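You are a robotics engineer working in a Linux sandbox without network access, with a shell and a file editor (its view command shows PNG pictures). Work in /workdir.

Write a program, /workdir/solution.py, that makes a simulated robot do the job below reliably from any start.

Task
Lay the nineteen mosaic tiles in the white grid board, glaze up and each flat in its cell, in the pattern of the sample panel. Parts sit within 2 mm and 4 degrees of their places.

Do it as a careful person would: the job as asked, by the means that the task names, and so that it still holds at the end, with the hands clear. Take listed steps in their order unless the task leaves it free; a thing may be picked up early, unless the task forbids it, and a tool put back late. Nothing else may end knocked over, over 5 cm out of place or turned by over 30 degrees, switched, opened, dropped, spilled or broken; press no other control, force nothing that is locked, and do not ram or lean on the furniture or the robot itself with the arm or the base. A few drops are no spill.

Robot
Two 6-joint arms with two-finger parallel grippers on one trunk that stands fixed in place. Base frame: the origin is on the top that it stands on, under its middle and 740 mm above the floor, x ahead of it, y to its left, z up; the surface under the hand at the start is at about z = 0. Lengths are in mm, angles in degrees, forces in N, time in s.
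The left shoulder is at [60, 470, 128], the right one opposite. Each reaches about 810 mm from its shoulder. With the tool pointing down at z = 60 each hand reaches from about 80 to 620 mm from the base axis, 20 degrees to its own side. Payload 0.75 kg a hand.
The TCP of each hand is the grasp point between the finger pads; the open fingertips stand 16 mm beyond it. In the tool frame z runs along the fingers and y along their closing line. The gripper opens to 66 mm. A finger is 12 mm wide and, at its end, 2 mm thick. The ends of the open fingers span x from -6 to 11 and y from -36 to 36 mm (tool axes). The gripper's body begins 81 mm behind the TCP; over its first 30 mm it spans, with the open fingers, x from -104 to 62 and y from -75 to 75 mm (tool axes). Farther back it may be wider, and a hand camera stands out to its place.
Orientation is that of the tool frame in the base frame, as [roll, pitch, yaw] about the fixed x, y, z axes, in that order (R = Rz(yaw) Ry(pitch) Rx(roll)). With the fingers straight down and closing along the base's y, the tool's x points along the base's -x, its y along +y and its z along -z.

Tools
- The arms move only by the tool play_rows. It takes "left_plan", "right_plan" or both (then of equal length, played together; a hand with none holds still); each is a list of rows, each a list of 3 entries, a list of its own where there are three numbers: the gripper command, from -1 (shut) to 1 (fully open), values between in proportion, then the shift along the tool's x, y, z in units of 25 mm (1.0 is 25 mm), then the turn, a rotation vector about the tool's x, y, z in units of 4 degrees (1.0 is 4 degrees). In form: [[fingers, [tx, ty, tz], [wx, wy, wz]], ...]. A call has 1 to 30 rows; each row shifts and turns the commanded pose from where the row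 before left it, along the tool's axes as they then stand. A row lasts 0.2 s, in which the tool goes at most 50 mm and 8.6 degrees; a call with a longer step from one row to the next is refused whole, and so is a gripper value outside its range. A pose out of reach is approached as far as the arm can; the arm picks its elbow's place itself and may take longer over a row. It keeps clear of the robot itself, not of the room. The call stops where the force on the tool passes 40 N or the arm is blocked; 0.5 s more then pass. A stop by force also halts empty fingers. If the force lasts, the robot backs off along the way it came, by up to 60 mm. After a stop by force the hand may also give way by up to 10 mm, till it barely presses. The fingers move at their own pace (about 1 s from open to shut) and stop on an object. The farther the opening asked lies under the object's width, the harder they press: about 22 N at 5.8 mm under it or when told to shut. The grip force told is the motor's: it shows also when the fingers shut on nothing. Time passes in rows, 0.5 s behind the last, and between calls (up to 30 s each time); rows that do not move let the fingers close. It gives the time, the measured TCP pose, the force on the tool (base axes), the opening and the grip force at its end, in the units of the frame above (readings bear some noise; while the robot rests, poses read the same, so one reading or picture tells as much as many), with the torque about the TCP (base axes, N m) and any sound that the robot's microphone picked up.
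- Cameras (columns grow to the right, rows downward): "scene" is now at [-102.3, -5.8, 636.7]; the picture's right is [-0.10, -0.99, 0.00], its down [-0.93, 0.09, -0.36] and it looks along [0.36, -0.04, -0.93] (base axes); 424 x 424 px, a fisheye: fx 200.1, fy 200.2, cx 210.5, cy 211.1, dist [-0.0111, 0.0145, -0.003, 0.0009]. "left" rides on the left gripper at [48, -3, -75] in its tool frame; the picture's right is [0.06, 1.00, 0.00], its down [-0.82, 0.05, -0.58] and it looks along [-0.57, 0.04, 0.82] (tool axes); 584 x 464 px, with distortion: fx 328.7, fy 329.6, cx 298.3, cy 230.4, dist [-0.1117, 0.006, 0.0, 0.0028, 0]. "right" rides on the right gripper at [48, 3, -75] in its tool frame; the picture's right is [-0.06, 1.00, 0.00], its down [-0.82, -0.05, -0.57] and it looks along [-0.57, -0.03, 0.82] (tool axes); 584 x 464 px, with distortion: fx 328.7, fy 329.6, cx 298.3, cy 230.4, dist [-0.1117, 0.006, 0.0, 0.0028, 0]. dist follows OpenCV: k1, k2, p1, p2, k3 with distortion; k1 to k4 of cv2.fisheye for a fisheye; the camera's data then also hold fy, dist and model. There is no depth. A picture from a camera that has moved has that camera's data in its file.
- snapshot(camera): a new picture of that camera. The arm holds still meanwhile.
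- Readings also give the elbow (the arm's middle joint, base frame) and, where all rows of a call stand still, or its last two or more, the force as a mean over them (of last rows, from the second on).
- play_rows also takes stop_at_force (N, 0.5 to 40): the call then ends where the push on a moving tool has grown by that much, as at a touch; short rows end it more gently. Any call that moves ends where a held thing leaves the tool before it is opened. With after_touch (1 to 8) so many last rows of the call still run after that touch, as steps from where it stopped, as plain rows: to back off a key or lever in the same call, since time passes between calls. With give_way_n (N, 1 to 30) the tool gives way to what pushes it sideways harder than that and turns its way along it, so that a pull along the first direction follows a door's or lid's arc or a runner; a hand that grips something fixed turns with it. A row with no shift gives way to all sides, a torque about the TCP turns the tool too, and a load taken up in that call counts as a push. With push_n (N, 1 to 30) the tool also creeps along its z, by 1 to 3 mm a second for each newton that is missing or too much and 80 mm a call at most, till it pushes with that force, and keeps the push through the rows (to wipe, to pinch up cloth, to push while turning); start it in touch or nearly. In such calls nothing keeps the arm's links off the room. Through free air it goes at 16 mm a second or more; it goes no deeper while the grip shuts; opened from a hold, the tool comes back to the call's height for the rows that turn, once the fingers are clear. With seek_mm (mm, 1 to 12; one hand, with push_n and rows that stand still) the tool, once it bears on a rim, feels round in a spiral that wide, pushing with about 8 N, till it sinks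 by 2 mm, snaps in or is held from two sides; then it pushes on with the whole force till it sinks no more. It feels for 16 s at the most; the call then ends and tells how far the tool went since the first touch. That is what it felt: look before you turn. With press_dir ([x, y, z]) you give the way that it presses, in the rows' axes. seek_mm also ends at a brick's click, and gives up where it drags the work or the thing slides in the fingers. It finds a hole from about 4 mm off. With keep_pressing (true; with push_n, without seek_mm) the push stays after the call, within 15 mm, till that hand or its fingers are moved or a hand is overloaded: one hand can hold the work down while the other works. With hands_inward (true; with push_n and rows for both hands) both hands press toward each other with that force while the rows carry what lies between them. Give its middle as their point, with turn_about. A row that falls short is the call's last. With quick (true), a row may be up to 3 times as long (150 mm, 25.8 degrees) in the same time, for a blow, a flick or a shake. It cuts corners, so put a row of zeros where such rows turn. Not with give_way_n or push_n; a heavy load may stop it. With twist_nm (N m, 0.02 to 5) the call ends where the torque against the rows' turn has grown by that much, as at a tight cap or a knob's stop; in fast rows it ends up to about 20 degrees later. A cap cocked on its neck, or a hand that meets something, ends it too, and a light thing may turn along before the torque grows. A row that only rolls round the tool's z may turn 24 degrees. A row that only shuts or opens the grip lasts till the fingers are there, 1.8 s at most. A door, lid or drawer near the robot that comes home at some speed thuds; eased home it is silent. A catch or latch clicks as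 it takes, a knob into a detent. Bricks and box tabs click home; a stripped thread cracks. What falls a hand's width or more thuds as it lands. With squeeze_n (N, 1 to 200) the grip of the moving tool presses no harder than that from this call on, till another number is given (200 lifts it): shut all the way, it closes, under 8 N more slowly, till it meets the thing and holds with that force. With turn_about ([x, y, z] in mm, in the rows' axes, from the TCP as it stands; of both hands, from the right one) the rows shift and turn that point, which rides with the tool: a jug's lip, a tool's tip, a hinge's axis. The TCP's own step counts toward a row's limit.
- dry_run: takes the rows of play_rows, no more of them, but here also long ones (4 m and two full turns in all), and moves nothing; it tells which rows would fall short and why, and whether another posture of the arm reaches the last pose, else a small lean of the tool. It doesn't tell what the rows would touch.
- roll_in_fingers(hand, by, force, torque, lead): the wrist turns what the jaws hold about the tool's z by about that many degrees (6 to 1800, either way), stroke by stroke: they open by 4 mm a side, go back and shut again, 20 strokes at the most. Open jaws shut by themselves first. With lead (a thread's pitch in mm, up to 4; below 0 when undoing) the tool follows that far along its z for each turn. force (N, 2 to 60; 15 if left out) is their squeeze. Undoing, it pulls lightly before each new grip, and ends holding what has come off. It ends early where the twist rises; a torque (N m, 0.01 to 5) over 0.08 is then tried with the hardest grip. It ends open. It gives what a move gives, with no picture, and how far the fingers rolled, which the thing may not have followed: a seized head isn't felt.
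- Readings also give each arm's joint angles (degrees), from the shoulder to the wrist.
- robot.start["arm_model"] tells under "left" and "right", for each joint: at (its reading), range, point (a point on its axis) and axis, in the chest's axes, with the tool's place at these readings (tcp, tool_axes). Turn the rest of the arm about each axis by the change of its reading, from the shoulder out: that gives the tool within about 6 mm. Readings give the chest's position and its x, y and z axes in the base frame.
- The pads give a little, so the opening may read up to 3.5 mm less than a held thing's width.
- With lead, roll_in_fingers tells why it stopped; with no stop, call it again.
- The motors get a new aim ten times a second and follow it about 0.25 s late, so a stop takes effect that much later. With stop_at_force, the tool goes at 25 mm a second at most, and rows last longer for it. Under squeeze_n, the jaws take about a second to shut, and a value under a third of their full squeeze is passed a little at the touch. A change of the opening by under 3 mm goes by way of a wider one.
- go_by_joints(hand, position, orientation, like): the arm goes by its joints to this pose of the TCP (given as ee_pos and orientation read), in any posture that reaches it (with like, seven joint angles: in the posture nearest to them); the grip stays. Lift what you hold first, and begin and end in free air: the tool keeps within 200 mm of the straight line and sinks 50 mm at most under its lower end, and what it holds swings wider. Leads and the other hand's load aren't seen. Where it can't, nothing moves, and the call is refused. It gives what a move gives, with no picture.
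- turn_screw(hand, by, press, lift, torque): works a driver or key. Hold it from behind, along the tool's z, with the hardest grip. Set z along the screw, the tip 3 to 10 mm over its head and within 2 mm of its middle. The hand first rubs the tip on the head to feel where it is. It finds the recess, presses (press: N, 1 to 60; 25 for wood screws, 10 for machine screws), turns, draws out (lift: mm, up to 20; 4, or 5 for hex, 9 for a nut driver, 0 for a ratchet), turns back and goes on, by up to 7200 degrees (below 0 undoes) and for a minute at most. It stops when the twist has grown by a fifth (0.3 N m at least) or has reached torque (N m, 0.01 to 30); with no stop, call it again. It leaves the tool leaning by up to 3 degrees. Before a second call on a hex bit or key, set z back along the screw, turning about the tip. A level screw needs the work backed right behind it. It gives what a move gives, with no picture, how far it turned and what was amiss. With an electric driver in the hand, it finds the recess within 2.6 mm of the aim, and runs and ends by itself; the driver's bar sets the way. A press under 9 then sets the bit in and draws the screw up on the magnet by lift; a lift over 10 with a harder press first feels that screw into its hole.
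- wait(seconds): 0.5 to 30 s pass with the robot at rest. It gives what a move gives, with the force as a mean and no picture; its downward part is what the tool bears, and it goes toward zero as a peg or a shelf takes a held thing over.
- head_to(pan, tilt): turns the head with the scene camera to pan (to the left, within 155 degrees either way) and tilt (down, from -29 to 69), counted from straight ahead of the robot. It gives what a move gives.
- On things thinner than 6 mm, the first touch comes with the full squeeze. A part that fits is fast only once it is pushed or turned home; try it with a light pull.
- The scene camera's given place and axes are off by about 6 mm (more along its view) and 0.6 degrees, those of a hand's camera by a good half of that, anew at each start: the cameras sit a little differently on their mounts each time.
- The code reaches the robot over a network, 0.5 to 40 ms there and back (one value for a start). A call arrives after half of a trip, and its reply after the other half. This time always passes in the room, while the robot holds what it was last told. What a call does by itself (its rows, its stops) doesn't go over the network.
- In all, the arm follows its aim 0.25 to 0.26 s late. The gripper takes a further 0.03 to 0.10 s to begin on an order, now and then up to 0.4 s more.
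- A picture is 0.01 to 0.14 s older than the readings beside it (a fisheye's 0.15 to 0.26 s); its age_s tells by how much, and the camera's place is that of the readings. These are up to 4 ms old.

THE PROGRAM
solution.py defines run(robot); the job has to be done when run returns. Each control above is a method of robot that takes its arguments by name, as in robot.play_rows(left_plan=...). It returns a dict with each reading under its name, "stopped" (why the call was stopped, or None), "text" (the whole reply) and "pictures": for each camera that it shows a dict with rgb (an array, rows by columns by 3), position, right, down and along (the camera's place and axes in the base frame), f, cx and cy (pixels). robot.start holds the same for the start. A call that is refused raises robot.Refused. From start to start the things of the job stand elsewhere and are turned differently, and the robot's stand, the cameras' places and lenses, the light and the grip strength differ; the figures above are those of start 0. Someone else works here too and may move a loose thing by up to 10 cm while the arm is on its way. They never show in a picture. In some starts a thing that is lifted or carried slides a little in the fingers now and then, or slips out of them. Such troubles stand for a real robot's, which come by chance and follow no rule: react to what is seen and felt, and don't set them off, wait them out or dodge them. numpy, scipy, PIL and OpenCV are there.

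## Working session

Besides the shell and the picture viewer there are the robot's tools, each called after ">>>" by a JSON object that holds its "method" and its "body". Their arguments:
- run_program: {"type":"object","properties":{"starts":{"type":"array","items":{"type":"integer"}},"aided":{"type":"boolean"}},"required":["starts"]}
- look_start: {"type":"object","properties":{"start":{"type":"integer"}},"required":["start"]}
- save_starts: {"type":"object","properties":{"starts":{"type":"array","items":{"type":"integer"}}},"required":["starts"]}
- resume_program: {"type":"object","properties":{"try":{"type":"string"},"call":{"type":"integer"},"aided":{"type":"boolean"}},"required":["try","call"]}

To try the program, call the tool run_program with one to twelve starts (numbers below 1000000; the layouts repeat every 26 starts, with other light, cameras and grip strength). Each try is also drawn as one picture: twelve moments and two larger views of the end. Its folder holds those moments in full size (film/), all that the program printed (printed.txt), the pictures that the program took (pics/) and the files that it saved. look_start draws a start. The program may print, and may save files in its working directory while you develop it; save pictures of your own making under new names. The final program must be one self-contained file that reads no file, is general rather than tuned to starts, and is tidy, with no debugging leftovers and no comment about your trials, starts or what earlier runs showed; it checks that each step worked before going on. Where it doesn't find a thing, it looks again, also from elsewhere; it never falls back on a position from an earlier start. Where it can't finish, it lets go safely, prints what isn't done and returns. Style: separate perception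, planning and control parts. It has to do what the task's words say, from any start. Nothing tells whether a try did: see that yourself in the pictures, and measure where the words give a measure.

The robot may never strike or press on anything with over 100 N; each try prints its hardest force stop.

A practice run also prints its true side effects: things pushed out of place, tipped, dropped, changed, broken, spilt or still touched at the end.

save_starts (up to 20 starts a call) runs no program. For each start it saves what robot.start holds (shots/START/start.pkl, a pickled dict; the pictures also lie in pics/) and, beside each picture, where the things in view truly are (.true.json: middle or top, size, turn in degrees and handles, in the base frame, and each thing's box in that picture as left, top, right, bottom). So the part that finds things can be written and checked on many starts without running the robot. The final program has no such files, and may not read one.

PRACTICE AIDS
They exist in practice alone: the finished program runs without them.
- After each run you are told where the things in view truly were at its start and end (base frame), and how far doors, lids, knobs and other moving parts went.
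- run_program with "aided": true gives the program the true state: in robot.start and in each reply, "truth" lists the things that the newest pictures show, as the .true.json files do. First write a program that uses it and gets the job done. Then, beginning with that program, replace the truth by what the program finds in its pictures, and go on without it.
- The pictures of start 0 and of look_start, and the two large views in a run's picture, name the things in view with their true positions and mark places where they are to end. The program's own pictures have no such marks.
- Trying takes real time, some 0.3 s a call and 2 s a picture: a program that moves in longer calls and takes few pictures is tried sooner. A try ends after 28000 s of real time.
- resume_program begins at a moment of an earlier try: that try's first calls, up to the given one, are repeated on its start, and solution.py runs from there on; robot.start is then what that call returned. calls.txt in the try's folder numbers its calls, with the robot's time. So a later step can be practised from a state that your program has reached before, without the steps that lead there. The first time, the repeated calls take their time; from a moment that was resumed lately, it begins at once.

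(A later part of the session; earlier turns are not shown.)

```bash
cd /workdir && cp src_v7/d_control.py src/d_control.py && diff -r src src_v7; cat dev/build.sh; dev/build.sh && wc -l solution.py && cat src/e_task.py
```

```text
diff -r src/b2_models.py src_v7/b2_models.py
84,85d83
<     elif near_kind == FALL:                  # white outshines the dark joint around it a little
<         inner = inner + 0.15 * normal + 0.8 * np.sin(slant) * UP
diff -r src/e_task.py src_v7/e_task.py
336c336
<         if abs(miss[:3] @ tile.frame[:3, 2]) > 0.43 * move.grip.depth or np.linalg.norm(miss[:3]) > 4.5:
---
>         if abs(miss[:3] @ tile.frame[:3, 2]) > 2.2 or np.linalg.norm(miss[:3]) > 4.5:
#!/bin/bash
cd /workdir
if [ "$1" = final ]; then cat src/*.py | grep -v '^ *trace(' > solution.py
else cat src/*.py dev/logger.py $@ > solution.py; fi
python3 -m py_compile solution.py && wc -l solution.py
2201 solution.py
2201 solution.py


# ======================================================================
# The job
# ======================================================================

RELEASE_GAP = 7.0                 # a tile is let go just over the ribs, which guide it in
RELEASE_OPENING = 2 * TILE_RADIUS + 4.5
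FOOT_RADIUS = 105.0
DISTRUST = 4                      # failed grips after which a tile may be no tile
PATIENCE = 45                     # steps without progress after which the job is given up
HEAD_POSES = ((0, 55), (12, 46), (-12, 64))
WORK_AREA = np.array([[70, -705, -100], [745, 705, 100]])


@dataclass
class Load:
    tile: Tile                    # as it lay
    grip: Grip
    tool: np.ndarray              # the tool's pose when it was picked up
    held: np.ndarray              # the tile's pose in the tool's frame


class Job:
    def __init__(self, robot):
        self.robot = robot
        self.arms = {side: Arm(robot, side) for side in SIDES}
        self.active = None
        self.planner = self.board = self.pattern = None
        self.scene_fix = None     # leads from where the scene camera shows the board to where it is
        self.tiles = []           # loose tiles
        self.phantoms = []        # tiles that showed from afar but not from close by
        self.laid = {}            # cell -> colour
        self.unchecked = set()    # cells yet to be seen with their tile lying flat, or, if open, empty
        self.unfound = Counter()  # colours that the last search didn't find
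        self.load = None
        self.troubles = 0         # steps since the last progress
        self.last_setback = Setback("no progress is made")

    # ---------------------------------------------------------------- moving about

    def rest_pose(self, arm):
        x, y, _ = arm.kin.shoulder
        return tool_down((x + 190, y + np.sign(y) * 20, 270), 0)

    def rise(self, arm):
        if apply(arm.tool, FINGERTIP)[2] < CARRY_HEIGHT - 6:
            arm.glide(lifted(arm.tool))

    def travel(self, arm, target):
        self.rise(arm)
        poses = self.planner.route(arm.side, arm.tool, target)
        if poses is None:
            raise Setback(f"no clear way for the {arm.side} arm")
        arm.follow(poses)

    def use(self, side):
        """The arm of that side, with the other one out of its way; None puts both at rest."""
        if self.active not in (None, side):
            arm = self.arms[self.active]
            self.travel(arm, self.rest_pose(arm))
            arm.anchor(arm.aim)
        self.active = side
        return self.arms.get(side)

    def look_at(self, target, distance, swing=0.0, unlike=None):
        """Points a hand camera at a target, facing by swing away from the arm's line, or with None
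        as it faces now; returns its picture, or None."""
        def remoteness(side):
            return np.linalg.norm(target - self.arms[side].kin.shoulder) - 130 * (side == self.active)

        for side in sorted(SIDES, key=remoteness):
            arm = self.arms[side]
            facing = arm.kin.polar(arm.tool)[3] if swing is None else swing
            tool = self.planner.viewpoint(side, target, distance, facing, unlike)
            if tool is not None:
                self.travel(self.use(side), tool)
                return arm.look()
        return None

    def look_around(self, target, distance, unlike=None):
        """Pictures of a target from one side after the other."""
        views = (self.look_at(target, distance, swing, unlike) for swing in (None, 0, 70 * DEG, -70 * DEG))
        return (view for view in views if view is not None)

    # ---------------------------------------------------------------- getting to know the place

    def overviews(self):
        for pan, tilt in HEAD_POSES:
            self.robot.head_to(pan=pan, tilt=tilt)
            yield View(self.robot.snapshot(camera="scene")["pictures"]["scene"])

    def read_sample(self):
        for view in self.overviews():
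            board, panel = find_board(view, np.arange(0, 180, 2) * DEG), find_panel(view)
            if board is not None and panel is not None:
                break
        else:
            raise Setback("the grid board or the sample panel can't be seen")
        sample = read_pattern(view, panel)
        twist = np.round((yaw_of(board) - np.arctan2(panel[1, 0], panel[0, 0])) / (60 * DEG)) * 60 * DEG
        self.pattern = {cell: sample[np.linalg.norm(CELLS - spot, axis=1).argmin()]
                        for cell, spot in enumerate(apply(turn(2, twist), CELLS))}
        self.board = board
        self.planner = Planner({side: arm.kin for side, arm in self.arms.items()}, panel, find_table(view))
        trace('sample', ''.join(c[0] for c in sample), board[:3, 3], yaw_of(board) / DEG, panel[:3, 3])

    def board_from_head(self):
        for view in self.overviews():
            board = find_board(view, yaw_of(self.board) + np.arange(-60, 61, 2) * DEG)
            if board is not None:
                return board
        raise Setback("the grid board can't be seen")

    def find_board_again(self):
        board = self.scene_fix @ self.board_from_head()
        trace('board again', difference(board, self.board)[[0, 1, 5]] * [1, 1, 57.3])
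        if has_moved(board, self.board, 18):
            self.board = board

    def calibrate_arms(self):
        sightings, rough = [], self.board
        for side in SIDES[::-1]:
            arm, offsets, whites = self.use(side), [], []
            for tool in self.planner.calibration_poses(side, self.board):
                self.travel(arm, tool)
                view = arm.look()
                fingers = fit_fingers(view, arm.tool, arm.width)
                if fingers.score > 0.6:
                    offsets.append((inverse(arm.tool) @ fingers.frame)[:3, 3] + (arm.given_mount - arm.mount)[:3, 3])
                    arm.mount = pose(-np.median(offsets, 0)) @ arm.given_mount
                    view.camera, view.hidden[:] = arm.tool @ arm.mount, 0
                    hide_fingers(view, arm.tool, arm.width)
                fit = locate_board(view, self.board, {}, 30 if whites else 80)
                if fit is None or not offsets:
                    continue
                whites.append(np.median([face_colour(view, fit.frame @ pose(cell)) for cell in CELLS
                                         if view.sees(view.project(cell, fit.frame))], 0))
                sightings.append((side, arm.kin, arm.q, inverse(fit.frame) @ arm.tool))
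                errors, self.board, misfit = calibrate(sightings, rough)
                for other in self.arms.values():
                    other.errors = errors[other.side]
                trace('calibrated', side, round(misfit, 1), errors[side] / DEG, self.board[:3, 3], round(yaw_of(self.board) / DEG, 1), offsets[-1])
            if len(whites) < 3 or misfit > 8:
                raise Setback(f"the {side} hand's camera doesn't show the board where it should be")
            white = arm.cast * np.median(whites, 0)
            arm.cast = white / white.mean()
        self.use(None)
        if has_moved(self.board_from_head(), rough, 8):
            raise Setback("the board has been moved during the calibration")
        self.scene_fix = self.board @ inverse(rough)
        self.planner.shift_room((self.board - rough)[:2, 3])
        trace('room', self.planner.table.ravel(), self.planner.fence.ravel())

    def prepare(self):
        for arm in self.arms.values():
            arm.anchor(self.rest_pose(arm))
        for attempts_left in (3, 2, 1, 0):
            try:
                self.use(None)
                self.read_sample()
                return self.calibrate_arms()
            except Setback as setback:
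                trace('SETBACK', setback)
                if not attempts_left:
                    raise

    # ---------------------------------------------------------------- keeping track of the tiles

    @property
    def wanted(self):
        return {cell: colour for cell, colour in self.pattern.items() if cell not in self.laid}

    @property
    def done(self):
        return set(self.laid) - self.unchecked

    @property
    def obstacles(self):
        return [tile.frame for tile in self.tiles] + [self.board @ seat(cell) for cell in self.laid]

    def missing(self):
        """The glazes that the open cells lack, unless there are as many tiles that show only their back."""
        known = Counter(tile.colour for tile in self.tiles if not tile.doubtful)
        lacking = Counter(self.wanted.values()) - known
        return lacking if sum(lacking.values()) > known[CLAY] else Counter()

    def over_cells(self, place, margin=54):
        return np.linalg.norm(apply(self.board, CELLS)[:, :2] - place[:2], axis=1).min() < margin

    def count_as_laid(self, cell):
        self.laid[cell] = self.pattern[cell]
        self.unchecked.add(cell)

    def suspect_cells(self, place, radius):
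        """Has the open cells near a place checked, since a white tile in one is easily missed."""
        self.unchecked |= {cell for cell in self.wanted if np.linalg.norm(apply(self.board, CELLS[cell])[:2] - place[:2]) < radius}

    def forget(self, tile):
        self.tiles.remove(tile)
        self.phantoms.append(tile)
        if tile.colour == "white" and not tile.in_cell:
            self.suspect_cells(tile.place, 28)

    def adopt(self, tiles):
        """Leaves tiles that have fallen into a cell of their colour there, to be checked like laid ones."""
        for tile, (cell, colour) in itertools.product(set(tiles), self.wanted.items()):
            offset = inverse(self.board @ seat(cell)) @ tile.frame
            if (tile.colour == colour and np.hypot(*offset[:2, 3]) < 5 and tilt_of(offset) < 15 * DEG
                    and abs(wrap(yaw_of(offset), 60 * DEG)) < 8 * DEG):
                trace('ADOPTED', cell, colour)
                self.tiles.remove(tile)
                self.count_as_laid(cell)

    def notice(self, view, around=None):
        """Takes note of the loose tiles in a picture, or of those around a place, and returns them."""
        board = None
        if around is None or self.over_cells(around, 90):
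            board = locate_board(view, self.board, self.laid, 10)

        def loose(frame, colour):
            place = frame[:3, 3]
            if around is not None and np.linalg.norm(place[:2] - around[:2]) > 75:
                return False
            if box_distance([place], WORK_AREA)[0] > 0 or self.planner.panel_distance([place])[0] < 10:
                return False
            if not self.over_cells(place, 30):
                return True
            if board is None:
                return False
            cell = cell_taken_for(view, board.frame, self.laid, frame, colour)
            known = any(tile.in_cell and np.linalg.norm(tile.place[:2] - place[:2]) < 12 for tile in self.tiles)
            return cell is None or known and cell not in self.laid

        noticed = []
        for tile in find_tiles(view, loose):
            known = min(self.tiles, key=lambda other: np.linalg.norm(other.place[:2] - tile.place[:2]), default=None)
            if known is None or np.linalg.norm(known.place[:2] - tile.place[:2]) > 36:
                self.tiles.append(tile)
                known = tile
                for phantom in self.phantoms:
                    if np.linalg.norm(phantom.place[:2] - tile.place[:2]) < 20:
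                        tile.setbacks, tile.doubtful = phantom.setbacks, around is None
            known.update(tile, around is not None or tile.distance < known.distance + 30)
            if tilt_of(tile.frame) < STEEPEST:
                self.planner.widen(tile.place)
            noticed.append(known)
            trace('tile', tile)
        return noticed

    def look_for_fallen(self, place):
        """Looks at a place from several sides till the tile that has fallen there is found."""
        for view in self.look_around(np.r_[place[:2], TILE_LEVEL], 240):
            self.adopt(self.notice(view))
            if not self.missing() - self.unfound:
                return

    def search(self):
        """Looks over the table, and again from other sides, till the tiles for all open cells are known."""
        spots = TABLE_SPOTS[self.planner.panel_distance(TABLE_SPOTS) > 25]
        spots = spots[np.min([np.linalg.norm(spots - arm.kin.shoulder * [1, 1, 0], axis=1) for arm in self.arms.values()], 0) > 115]
        for distance, swing in ((330, 0), (260, 35 * DEG), (260, -35 * DEG)):
            unseen = spots
            while len(unseen) and self.missing():
                hand = self.arms[self.active or SIDES[0]].tool[:3, 3]
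                gaps = np.linalg.norm(unseen[:, None] - unseen, axis=2)
                target = unseen[np.argmax((gaps < 0.45 * distance).sum(1) - np.linalg.norm(unseen - hand, axis=1) / 25)]
                done = np.linalg.norm(unseen - target, axis=1) < 70
                view = self.look_at(target, distance, swing)
                if view is not None:
                    self.notice(view)
                    done |= view.sees(view.project(unseen[:, None] + hexagon(30))).all(1) & (
                        np.linalg.norm(unseen - view.camera[:3, 3], axis=1) < 1.35 * distance)
                unseen = unseen[~done]
            trace('searched', len(self.tiles), dict(self.missing()))
            if not self.missing():
                break
            self.use(None)
            self.find_board_again()
        self.unfound = self.missing()
        if self.unfound["white"]:
            self.unchecked |= set(self.wanted)

    # ---------------------------------------------------------------- picking and laying

    def take_aim(self, arm, move):
        """Looks at the tile from above its grip; False if it lies otherwise than the plan assumed."""
        tile, before = move.tile, replace(move.tile)
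        if arm.opening < arm.FULL_OPENING:
            arm.open_to(arm.FULL_OPENING)
        self.travel(arm, tile.frame @ move.grip.tool @ shift(z=-LOOK_BACK))
        view = arm.look()
        if tile not in self.notice(view, before.place):
            frame = refit_tile(view, before.frame, tile.colour, 5)
            if frame is None or self.over_cells(frame[:3, 3], 30) and not tile.in_cell:
                self.forget(tile)
< truncated lines 313-361 >
... + 40:
            arm.glide(pose(4 * unit(from_foot) + 2 * UP) @ arm.tool)

    def see_load(self, arm, fresh=False):
        """Finds the carried tile's pose in the fingers; returns the picture with that tile masked.
        A fresh look also names its glaze anew, of which only orange is beyond doubt from afar."""
        view, tile = arm.look(), self.load.tile
        held = fit_held(view, arm.tool, self.load.held, tile.colour, fresh) if arm.holds_tile else None
        if held is None:
            raise Setback("the tile in the fingers can't be made out")
        self.load.held = held
        if fresh and tile.colour != "orange":
            tile.colour = glaze_of(face_colour(view, arm.tool @ held))
        view.hide(TILE_BODY, arm.tool @ held, 4)
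        trace('held', arm, held)
        return view

    def see_board(self, view, doubtful=()):
        fit = locate_board(view, self.board, self.laid, 10, doubtful)
        if fit is None:
            self.find_board_again()
            fit = locate_board(view, self.board, self.laid, 20, doubtful, sure=True)
        if fit is None:
            raise Setback("the board can't be made out from the hand")
        self.board = fit.frame
        trace('board', fit.frame[:3, 3], round(yaw_of(fit.frame) / DEG, 2), round(tilt_of(fit.frame) / DEG, 2))

    def lay(self, arm, cell):
        """Carries the held tile to a cell, guides it over the middle by sight and lets it go."""
        self.rise(arm)
        self.see_load(arm, fresh=True)
        if self.load.tile.colour != self.pattern[cell]:
            raise Setback("the tile in the fingers has another glaze than it seemed to have")
        cost, twist = self.planner.best_drop(arm.side, self.board, seat(cell), self.load.held, self.obstacles, 1)
        if np.isinf(cost) or tilt_of(self.load.held) > 40 * DEG:
            raise Setback("a tile can't be laid the way it is held")
        spot = seat(cell) @ turn(2, twist) @ shift(z=RELEASE_GAP)
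        self.travel(arm, lifted(self.board @ spot @ inverse(self.load.held)))
        for attempt in range(8):
            self.see_board(self.see_load(arm))
            held = self.load.held
            miss = difference(arm.tool @ held, self.board @ spot)
            aside = np.hypot(*miss[:2])
            trace('lay', attempt, miss * [1, 1, 1, 57.3, 57.3, 57.3])
            slack = 1 + 0.1 * attempt
            if aside + 10 * abs(miss[5]) < 1.05 * slack and abs(miss[2]) < 1.7 * slack and np.hypot(*miss[3:5]) < 3 * DEG:
                trace('RELEASE', miss * [1, 1, 1, 57.3, 57.3, 57.3])
                return self.let_go(arm)
            target = self.board @ spot @ inverse(held)
            if aside > 30 or self.planner.strain(arm.side, target, slack=1.5) == np.inf:
                raise Setback("the cell or the tile has moved too far for the planned way")
            if aside > 4 or np.linalg.norm(miss[3:]) > 5 * DEG:
                if miss[2] < 10:
                    arm.glide(shift(z=12) @ arm.tool, 6)
                arm.glide(shift(z=16) @ target)
                arm.settle(shift(z=16) @ target, held, (1.5, 2.0, 1.5 * DEG, 1.5 * DEG), 3)
                continue
            if miss[2] > 6:
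                arm.glide(shift(z=3) @ target, 7)
            arm.settle(target, held, (0.75, 1.4, 2.2 * DEG, 1.1 * DEG), 6)
        raise Setback("a tile doesn't come to rest over its place")

    def let_go(self, arm):
        arm.open_to(RELEASE_OPENING)
        self.load = None

    def withdraw(self, arm):
        arm.glide(shift(z=14) @ arm.tool, 5)
        arm.opening = arm.FULL_OPENING
        arm.glide(lifted(shift(z=8) @ arm.tool))

    def set_down(self, arm, tool, tile):
        """Lowers the held tile onto a surface, which also levels it; tile is its record as it then lies."""
        self.travel(arm, lifted(tool))
        arm.glide(shift(z=5) @ tool, 6)
        arm.settle(shift(z=1.5) @ tool, pose(FINGERTIP), (2.5, 1.5, 3 * DEG, 3 * DEG), 3)
        self.let_go(arm)
        self.tiles.append(tile)
        self.withdraw(arm)

    def set_aside(self, arm, spots):
        """Sets the held tile down on the best of these relay spots, or else where it was picked up."""
        load = self.load
        relay = self.planner.set_down(arm.side, self.board, spots, load.grip, self.obstacles)
        if relay is None:
            load.tile.setbacks.append(load.tool)
            return self.set_down(arm, load.tool, load.tile)
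        spot, tool = relay
        self.set_down(arm, tool, Tile(self.board @ spot, load.tile.colour, np.inf))
        self.notice(arm.look(), self.tiles[-1].place)

    def deliver(self, arm, cell):
        """Lays the held tile in a cell. One that slips out over the cell counts as laid till checked."""
        for attempts_left in (2, 1, 0):
            try:
                self.lay(arm, cell)
                break
            except Setback as setback:
                trace('SETBACK', 'lay:', setback)
                aside = np.linalg.norm(apply(arm.tool, FINGERTIP)[:2] - (self.board @ seat(cell))[:2, 3])
                if not arm.holds_tile and aside < 20:
                    self.load = None
                    break
                if not arm.holds_tile or not attempts_left:
                    raise
        self.count_as_laid(cell)
        self.withdraw(arm)

    def turn_over(self, arm):
        """Turns the held tile past the upright, just over the table, and lets it tip onto its back."""
        tool = self.planner.tipping_pose(arm.side, self.board, self.load.grip, self.obstacles)
        if tool is None:
            raise Setback("there is no room to turn a tile over")
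        self.travel(arm, shift(z=30) @ tool)
        arm.glide(tool)
        arm.open_to(arm.FULL_OPENING)
        self.load = None
        arm.glide(shift(z=30) @ tool)
        trace('TURNED', apply(tool, FINGERTIP), round(yaw_of(tool) / DEG), self.arms[self.active].q / DEG)
        self.look_for_fallen(apply(tool, FINGERTIP))

    # ---------------------------------------------------------------- checking and mending

    def look_twice(self, cell, distance, swing):
        """Pictures of a cell from two directions, each with the board's pose in it."""
        sights, eye = [], None
        for facing in (swing, None):
            view = self.look_at((self.board @ seat(cell))[:3, 3], distance, facing, eye)
            if view is None:
                raise Setback("a cell can't be looked at")
            self.see_board(view, [cell])
            sights.append((view, self.board))
            eye = view.camera[:3, 3]
        return sights

    def push(self, place, gap, offsets):
        """Brings the shut fingertips to a gap over a place and leads them through these offsets from it."""
        arm = self.arms[self.active]
        touch = self.planner.touch_pose(arm.side, place, yaw_of(arm.tool))
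        if touch is not None:
            arm.open_to(0)
            self.travel(arm, shift(z=40) @ touch)
            arm.glide(shift(z=gap + 2) @ touch)
            arm.settle(shift(z=gap) @ touch, pose(FINGERTIP), (2.0, 1.5, 3 * DEG, 5 * DEG), 2)
            arm.follow([pose(offset) @ touch for offset in offsets])
            self.withdraw(arm)

    def nudge(self, cell, offset):
        """Rests the fingers on a tile that has caught on a rib, and draws it into its cell."""
        place = self.board @ seat(cell)
        way = -unit((place @ offset - place)[:3, 3] * [1, 1, 0]) * (np.hypot(*offset[:2, 3]) + 2.5)
        trace('NUDGED', way)
        self.push((place @ offset)[:3, 3], 4, [way * share - depth * UP for share, depth in
                                               ((0, 0), (0, 3), (0, 5), (0, 5), (0.3, 5), (0.6, 5), (1, 5), (1, 5))])

    def tip_over(self, tile):
        """Pushes on the glaze of a tile that stands on its edge, so that it falls on its back."""
        if not any(tile in self.notice(view, tile.place) for view in self.look_around(tile.place, 200)):
            self.forget(tile)
            raise Setback("a tile no longer stands where it did")
        if tile.stands:
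            sides = (glazed_side(view, tile.frame) for view in self.look_around(tile.place, 220, tile.place + UP))
            side = next((side for side in sides if side is not None), tile.frame[:3, 2])
            middle, way = apply(tile.frame, -TILE_THICKNESS / 2 * UP), -unit(side * [1, 1, 0])
            self.tiles.remove(tile)
            trace('TIPPING', middle, way, round(side @ tile.frame[:3, 2]))
            self.push(middle - 25 * way + 11 * UP, 0, [way * reach for reach in range(6, 45, 6)])
            self.look_for_fallen(middle + 30 * way)

    def inspect(self, cell):
        """Makes sure that an open cell is empty, or takes note of the tile in it."""
        place = self.board @ seat(cell)
        if any(tile.covers(self.board, cell) for tile in self.tiles):
            return
        sights = self.look_twice(cell, 170, None)
        offset = seating(sights, cell, "white")
        self.unchecked.remove(cell)
        if offset is not None:
            trace('IN CELL', cell, offset[:3, 3])
            self.tiles.append(Tile(self.board @ seat(cell) @ offset, glaze_in(sights, cell), np.inf, in_cell=True))
            return self.adopt(self.tiles[-1:])
        for view, _ in sights:
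            for tile in self.notice(view, place[:3, 3]):
                tile.in_cell = self.over_cells(tile.place, 30)

    def bed_in(self, cell):
        """Makes sure that the right tile lies flat in its cell; any other counts as loose again."""
        colour, nudges = self.laid[cell], 0
        for swing in (None, 0, 50 * DEG, -50 * DEG, 0):
            sights = self.look_twice(cell, 160 + 15 * (self.troubles % 5), swing)
            offset = seating(sights, cell, colour, 0.05 - 0.035 * nudges)
            trace('seating', cell, colour, offset, self)
            if offset is not None and glaze_in(sights, cell) not in (colour, "white"):
                colour = glaze_in(sights, cell)
                break
            if is_seated(offset):
                return self.unchecked.remove(cell)
            if offset is None and swing is not None or nudges == 3:
                break
            if offset is not None:
                self.nudge(cell, offset)
                nudges += 1
        del self.laid[cell]
        if offset is not None:
            self.unchecked.remove(cell)
            self.tiles.append(Tile(self.board @ seat(cell) @ offset, colour, np.inf, in_cell=True))
        self.notice(sights[-1][0])
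        raise Setback("a cell doesn't show its tile lying flat")

    def recover(self):
        """After a setback: sets down what is held, gets the hand clear, and looks for a tile that has left it."""
        arm = self.arms[self.active or SIDES[0]]
        arm.trim[:] = 0
        if self.load and arm.holds_tile:
            from_corner = any(np.linalg.norm((self.board @ spot)[:3, 3] - self.load.tile.place) < 30 for spot in RELAY_SPOTS)
            return self.set_aside(arm, [] if from_corner else self.planner.free_spots(self.board, self.obstacles))
        lost, self.load = self.load, None
        self.rise(arm)
        if arm.opening < arm.FULL_OPENING:
            arm.open_to(arm.FULL_OPENING)
        self.tiles = [tile for tile in self.tiles if len(tile.setbacks) < DISTRUST or not self.over_cells(tile.place)]
        if lost:
            place = apply(arm.tool, FINGERTIP)
            self.look_for_fallen(place)
            if lost.tile.colour == "white" and self.missing():
                self.suspect_cells(place, 100)

    # ---------------------------------------------------------------- the whole

    def step(self):
        """Checks cells, or lays a standing tile flat, or looks for missing ones, or else moves the next one."""
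        if self.unchecked & set(self.laid):
            return self.bed_in(min(self.unchecked & set(self.laid)))
        for tile in self.tiles:
            if tile.stands:
                return self.tip_over(tile)
        for cell in sorted(self.unchecked):
            self.inspect(cell)
        if self.missing() - self.unfound:
            return self.search()
        if self.unchecked & set(self.laid) or any(tile.stands for tile in self.tiles):
            return
        empty = {cell: colour for cell, colour in self.wanted.items() if cell not in self.unchecked}
        move = self.planner.next_move(self.board, empty, self.tiles, self.laid)
        if move is None:
            self.tiles, self.unfound = [], Counter()
            self.troubles += PATIENCE // 3
            raise Setback("no tile can be brought to an open cell")
        trace('MOVE', len(self.laid), move.side, move.tile.colour, move.tile.place, 'tilt', round(tilt_of(move.tile.frame) / DEG), 'grip', round(move.grip.pitch / DEG), move.grip.slide, round(move.grip.twist / DEG), 'cell', move.cell, 'cost', round(move.cost, 1))
        arm = self.use(move.side)
        try:
            if not self.take_aim(arm, move):
                return
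            self.pick(arm, move)
        except Setback:
            move.tile.setbacks.append(move.tile.frame @ move.grip.tool)
            move.tile.doubtful |= len(move.tile.setbacks) >= DISTRUST
            raise
        if move.cell is not None:
            self.deliver(arm, move.cell)
        elif move.spot is not None:
            self.set_aside(arm, [move.spot])
        else:
            self.turn_over(arm)

    def persist(self):
        """Goes on step by step till all tiles are laid and checked, or no more progress is made."""
        best, upset = len(self.done), False
        while len(self.done) < len(CELLS) and self.troubles < PATIENCE:
            try:
                self.recover() if upset else self.step()
                upset = False
            except Setback as setback:
                trace('SETBACK', setback)
                self.last_setback, upset = setback, True
            self.troubles, best = (0, len(self.done)) if len(self.done) > best else (self.troubles + 1, best)
        if len(self.done) < len(CELLS):
            raise self.last_setback

    def work(self):
        self.prepare()
        self.persist()
        self.unchecked = set(self.laid)
        trace('REVIEW')
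        self.persist()

    def clear_hands(self):
        for _ in range(3):
            try:
                self.recover()
                return self.use(None)
            except Setback as setback:
                print(f"While clearing the hands: {setback}.")

    def report(self):
        if len(self.done) < len(CELLS):
            print(f"Not done: {len(CELLS) - len(self.laid)} tiles aren't laid, {len(self.laid) - len(self.done)} aren't checked.")
        else:
            print(f"All {len(CELLS)} tiles lie flat in their cells.")


def run(robot):
    job = Job(robot)
    try:
        job.work()
    except (Setback, robot.Refused) as setback:
        print(f"Gave up: {setback}.")
    job.clear_hands()
    job.report()
    trace('end', job)
```

>>> {"method": "run_program", "body": {"starts": [88]}}

```text
start 88: the program ran to its end; ended at 957 s after 631 calls; force stops 0; side effects: none; picture: runs/027_start88/film.png
truly, at the start (base frame, mm): grid board middle [344.0, 101.0, 10.0], turned -90.0 degrees; mosaic tile middle [245.0, -317.0, 20.0], turned -53.0 degrees; mosaic tile middle [554.0, 416.0, 5.0], turned -161.0 degrees; mosaic tile middle [291.0, 603.0, 5.0], turned -108.0 degrees; mosaic tile middle [349.0, -106.0, 20.0], turned 22.0 degrees; mosaic tile middle [370.0, 418.0, 20.0], turned -88.0 degrees; mosaic tile middle [405.0, 296.0, 20.0], turned -92.0 degrees; mosaic tile middle [204.0, -196.0, 5.0], turned -173.0 degrees; mosaic tile middle [424.0, -359.0, 20.0], turned 3.0 degrees; mosaic tile middle [188.0, 520.0, 5.0], turned 10.0 degrees; mosaic tile middle [540.0, -220.0, 20.0], turned 130.0 degrees; mosaic tile middle [186.0, 376.0, 5.0], turned -48.0 degrees; mosaic tile middle [312.0, -411.0, 5.0],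 turned 88.0 degrees; mosaic tile middle [563.0, -314.0, 20.0], turned 1.0 degrees; mosaic tile middle [370.0, -224.0, 20.0], turned 17.0 degrees; mosaic tile middle [394.0, 506.0, 20.0], turned 58.0 degrees
truly, at the end (base frame, mm): grid board middle [344.0, 101.0, 10.0], turned -90.0 degrees; mosaic tile middle [440.0, 46.0, 21.0], turned -90.0 degrees; mosaic tile middle [296.0, 185.0, 21.0], turned 150.0 degrees; mosaic tile middle [344.0, 212.0, 21.0], turned -90.0 degrees; mosaic tile middle [440.0, 101.0, 21.0], turned 30.0 degrees; mosaic tile middle [391.0, 129.0, 21.0], turned -150.0 degrees; mosaic tile middle [295.0, 130.0, 21.0], turned 150.0 degrees; mosaic tile middle [296.0, 19.0, 21.0], turned -29.0 degrees; mosaic tile middle [248.0, 46.0, 21.0], turned 90.0 degrees; mosaic tile middle [344.0, 47.0, 21.0], turned -30.0 degrees; mosaic tile middle [343.0, 102.0, 21.0], turned -150.0 degrees; mosaic tile middle [391.0, 74.0, 21.0], turned -90.0 degrees; mosaic tile middle [344.0, -9.0, 21.0], turned -30.0 degrees; mosaic tile middle [392.0, 18.0, 21.0], turned 30.0 degrees; mosaic tile middle [296.0, 74.0, 21.0], turned 31.0 degrees; mosaic tile middle [344.0, 157.0, 21.0], turned 30.0 degrees
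All 19 tiles lie flat in their cells.
```

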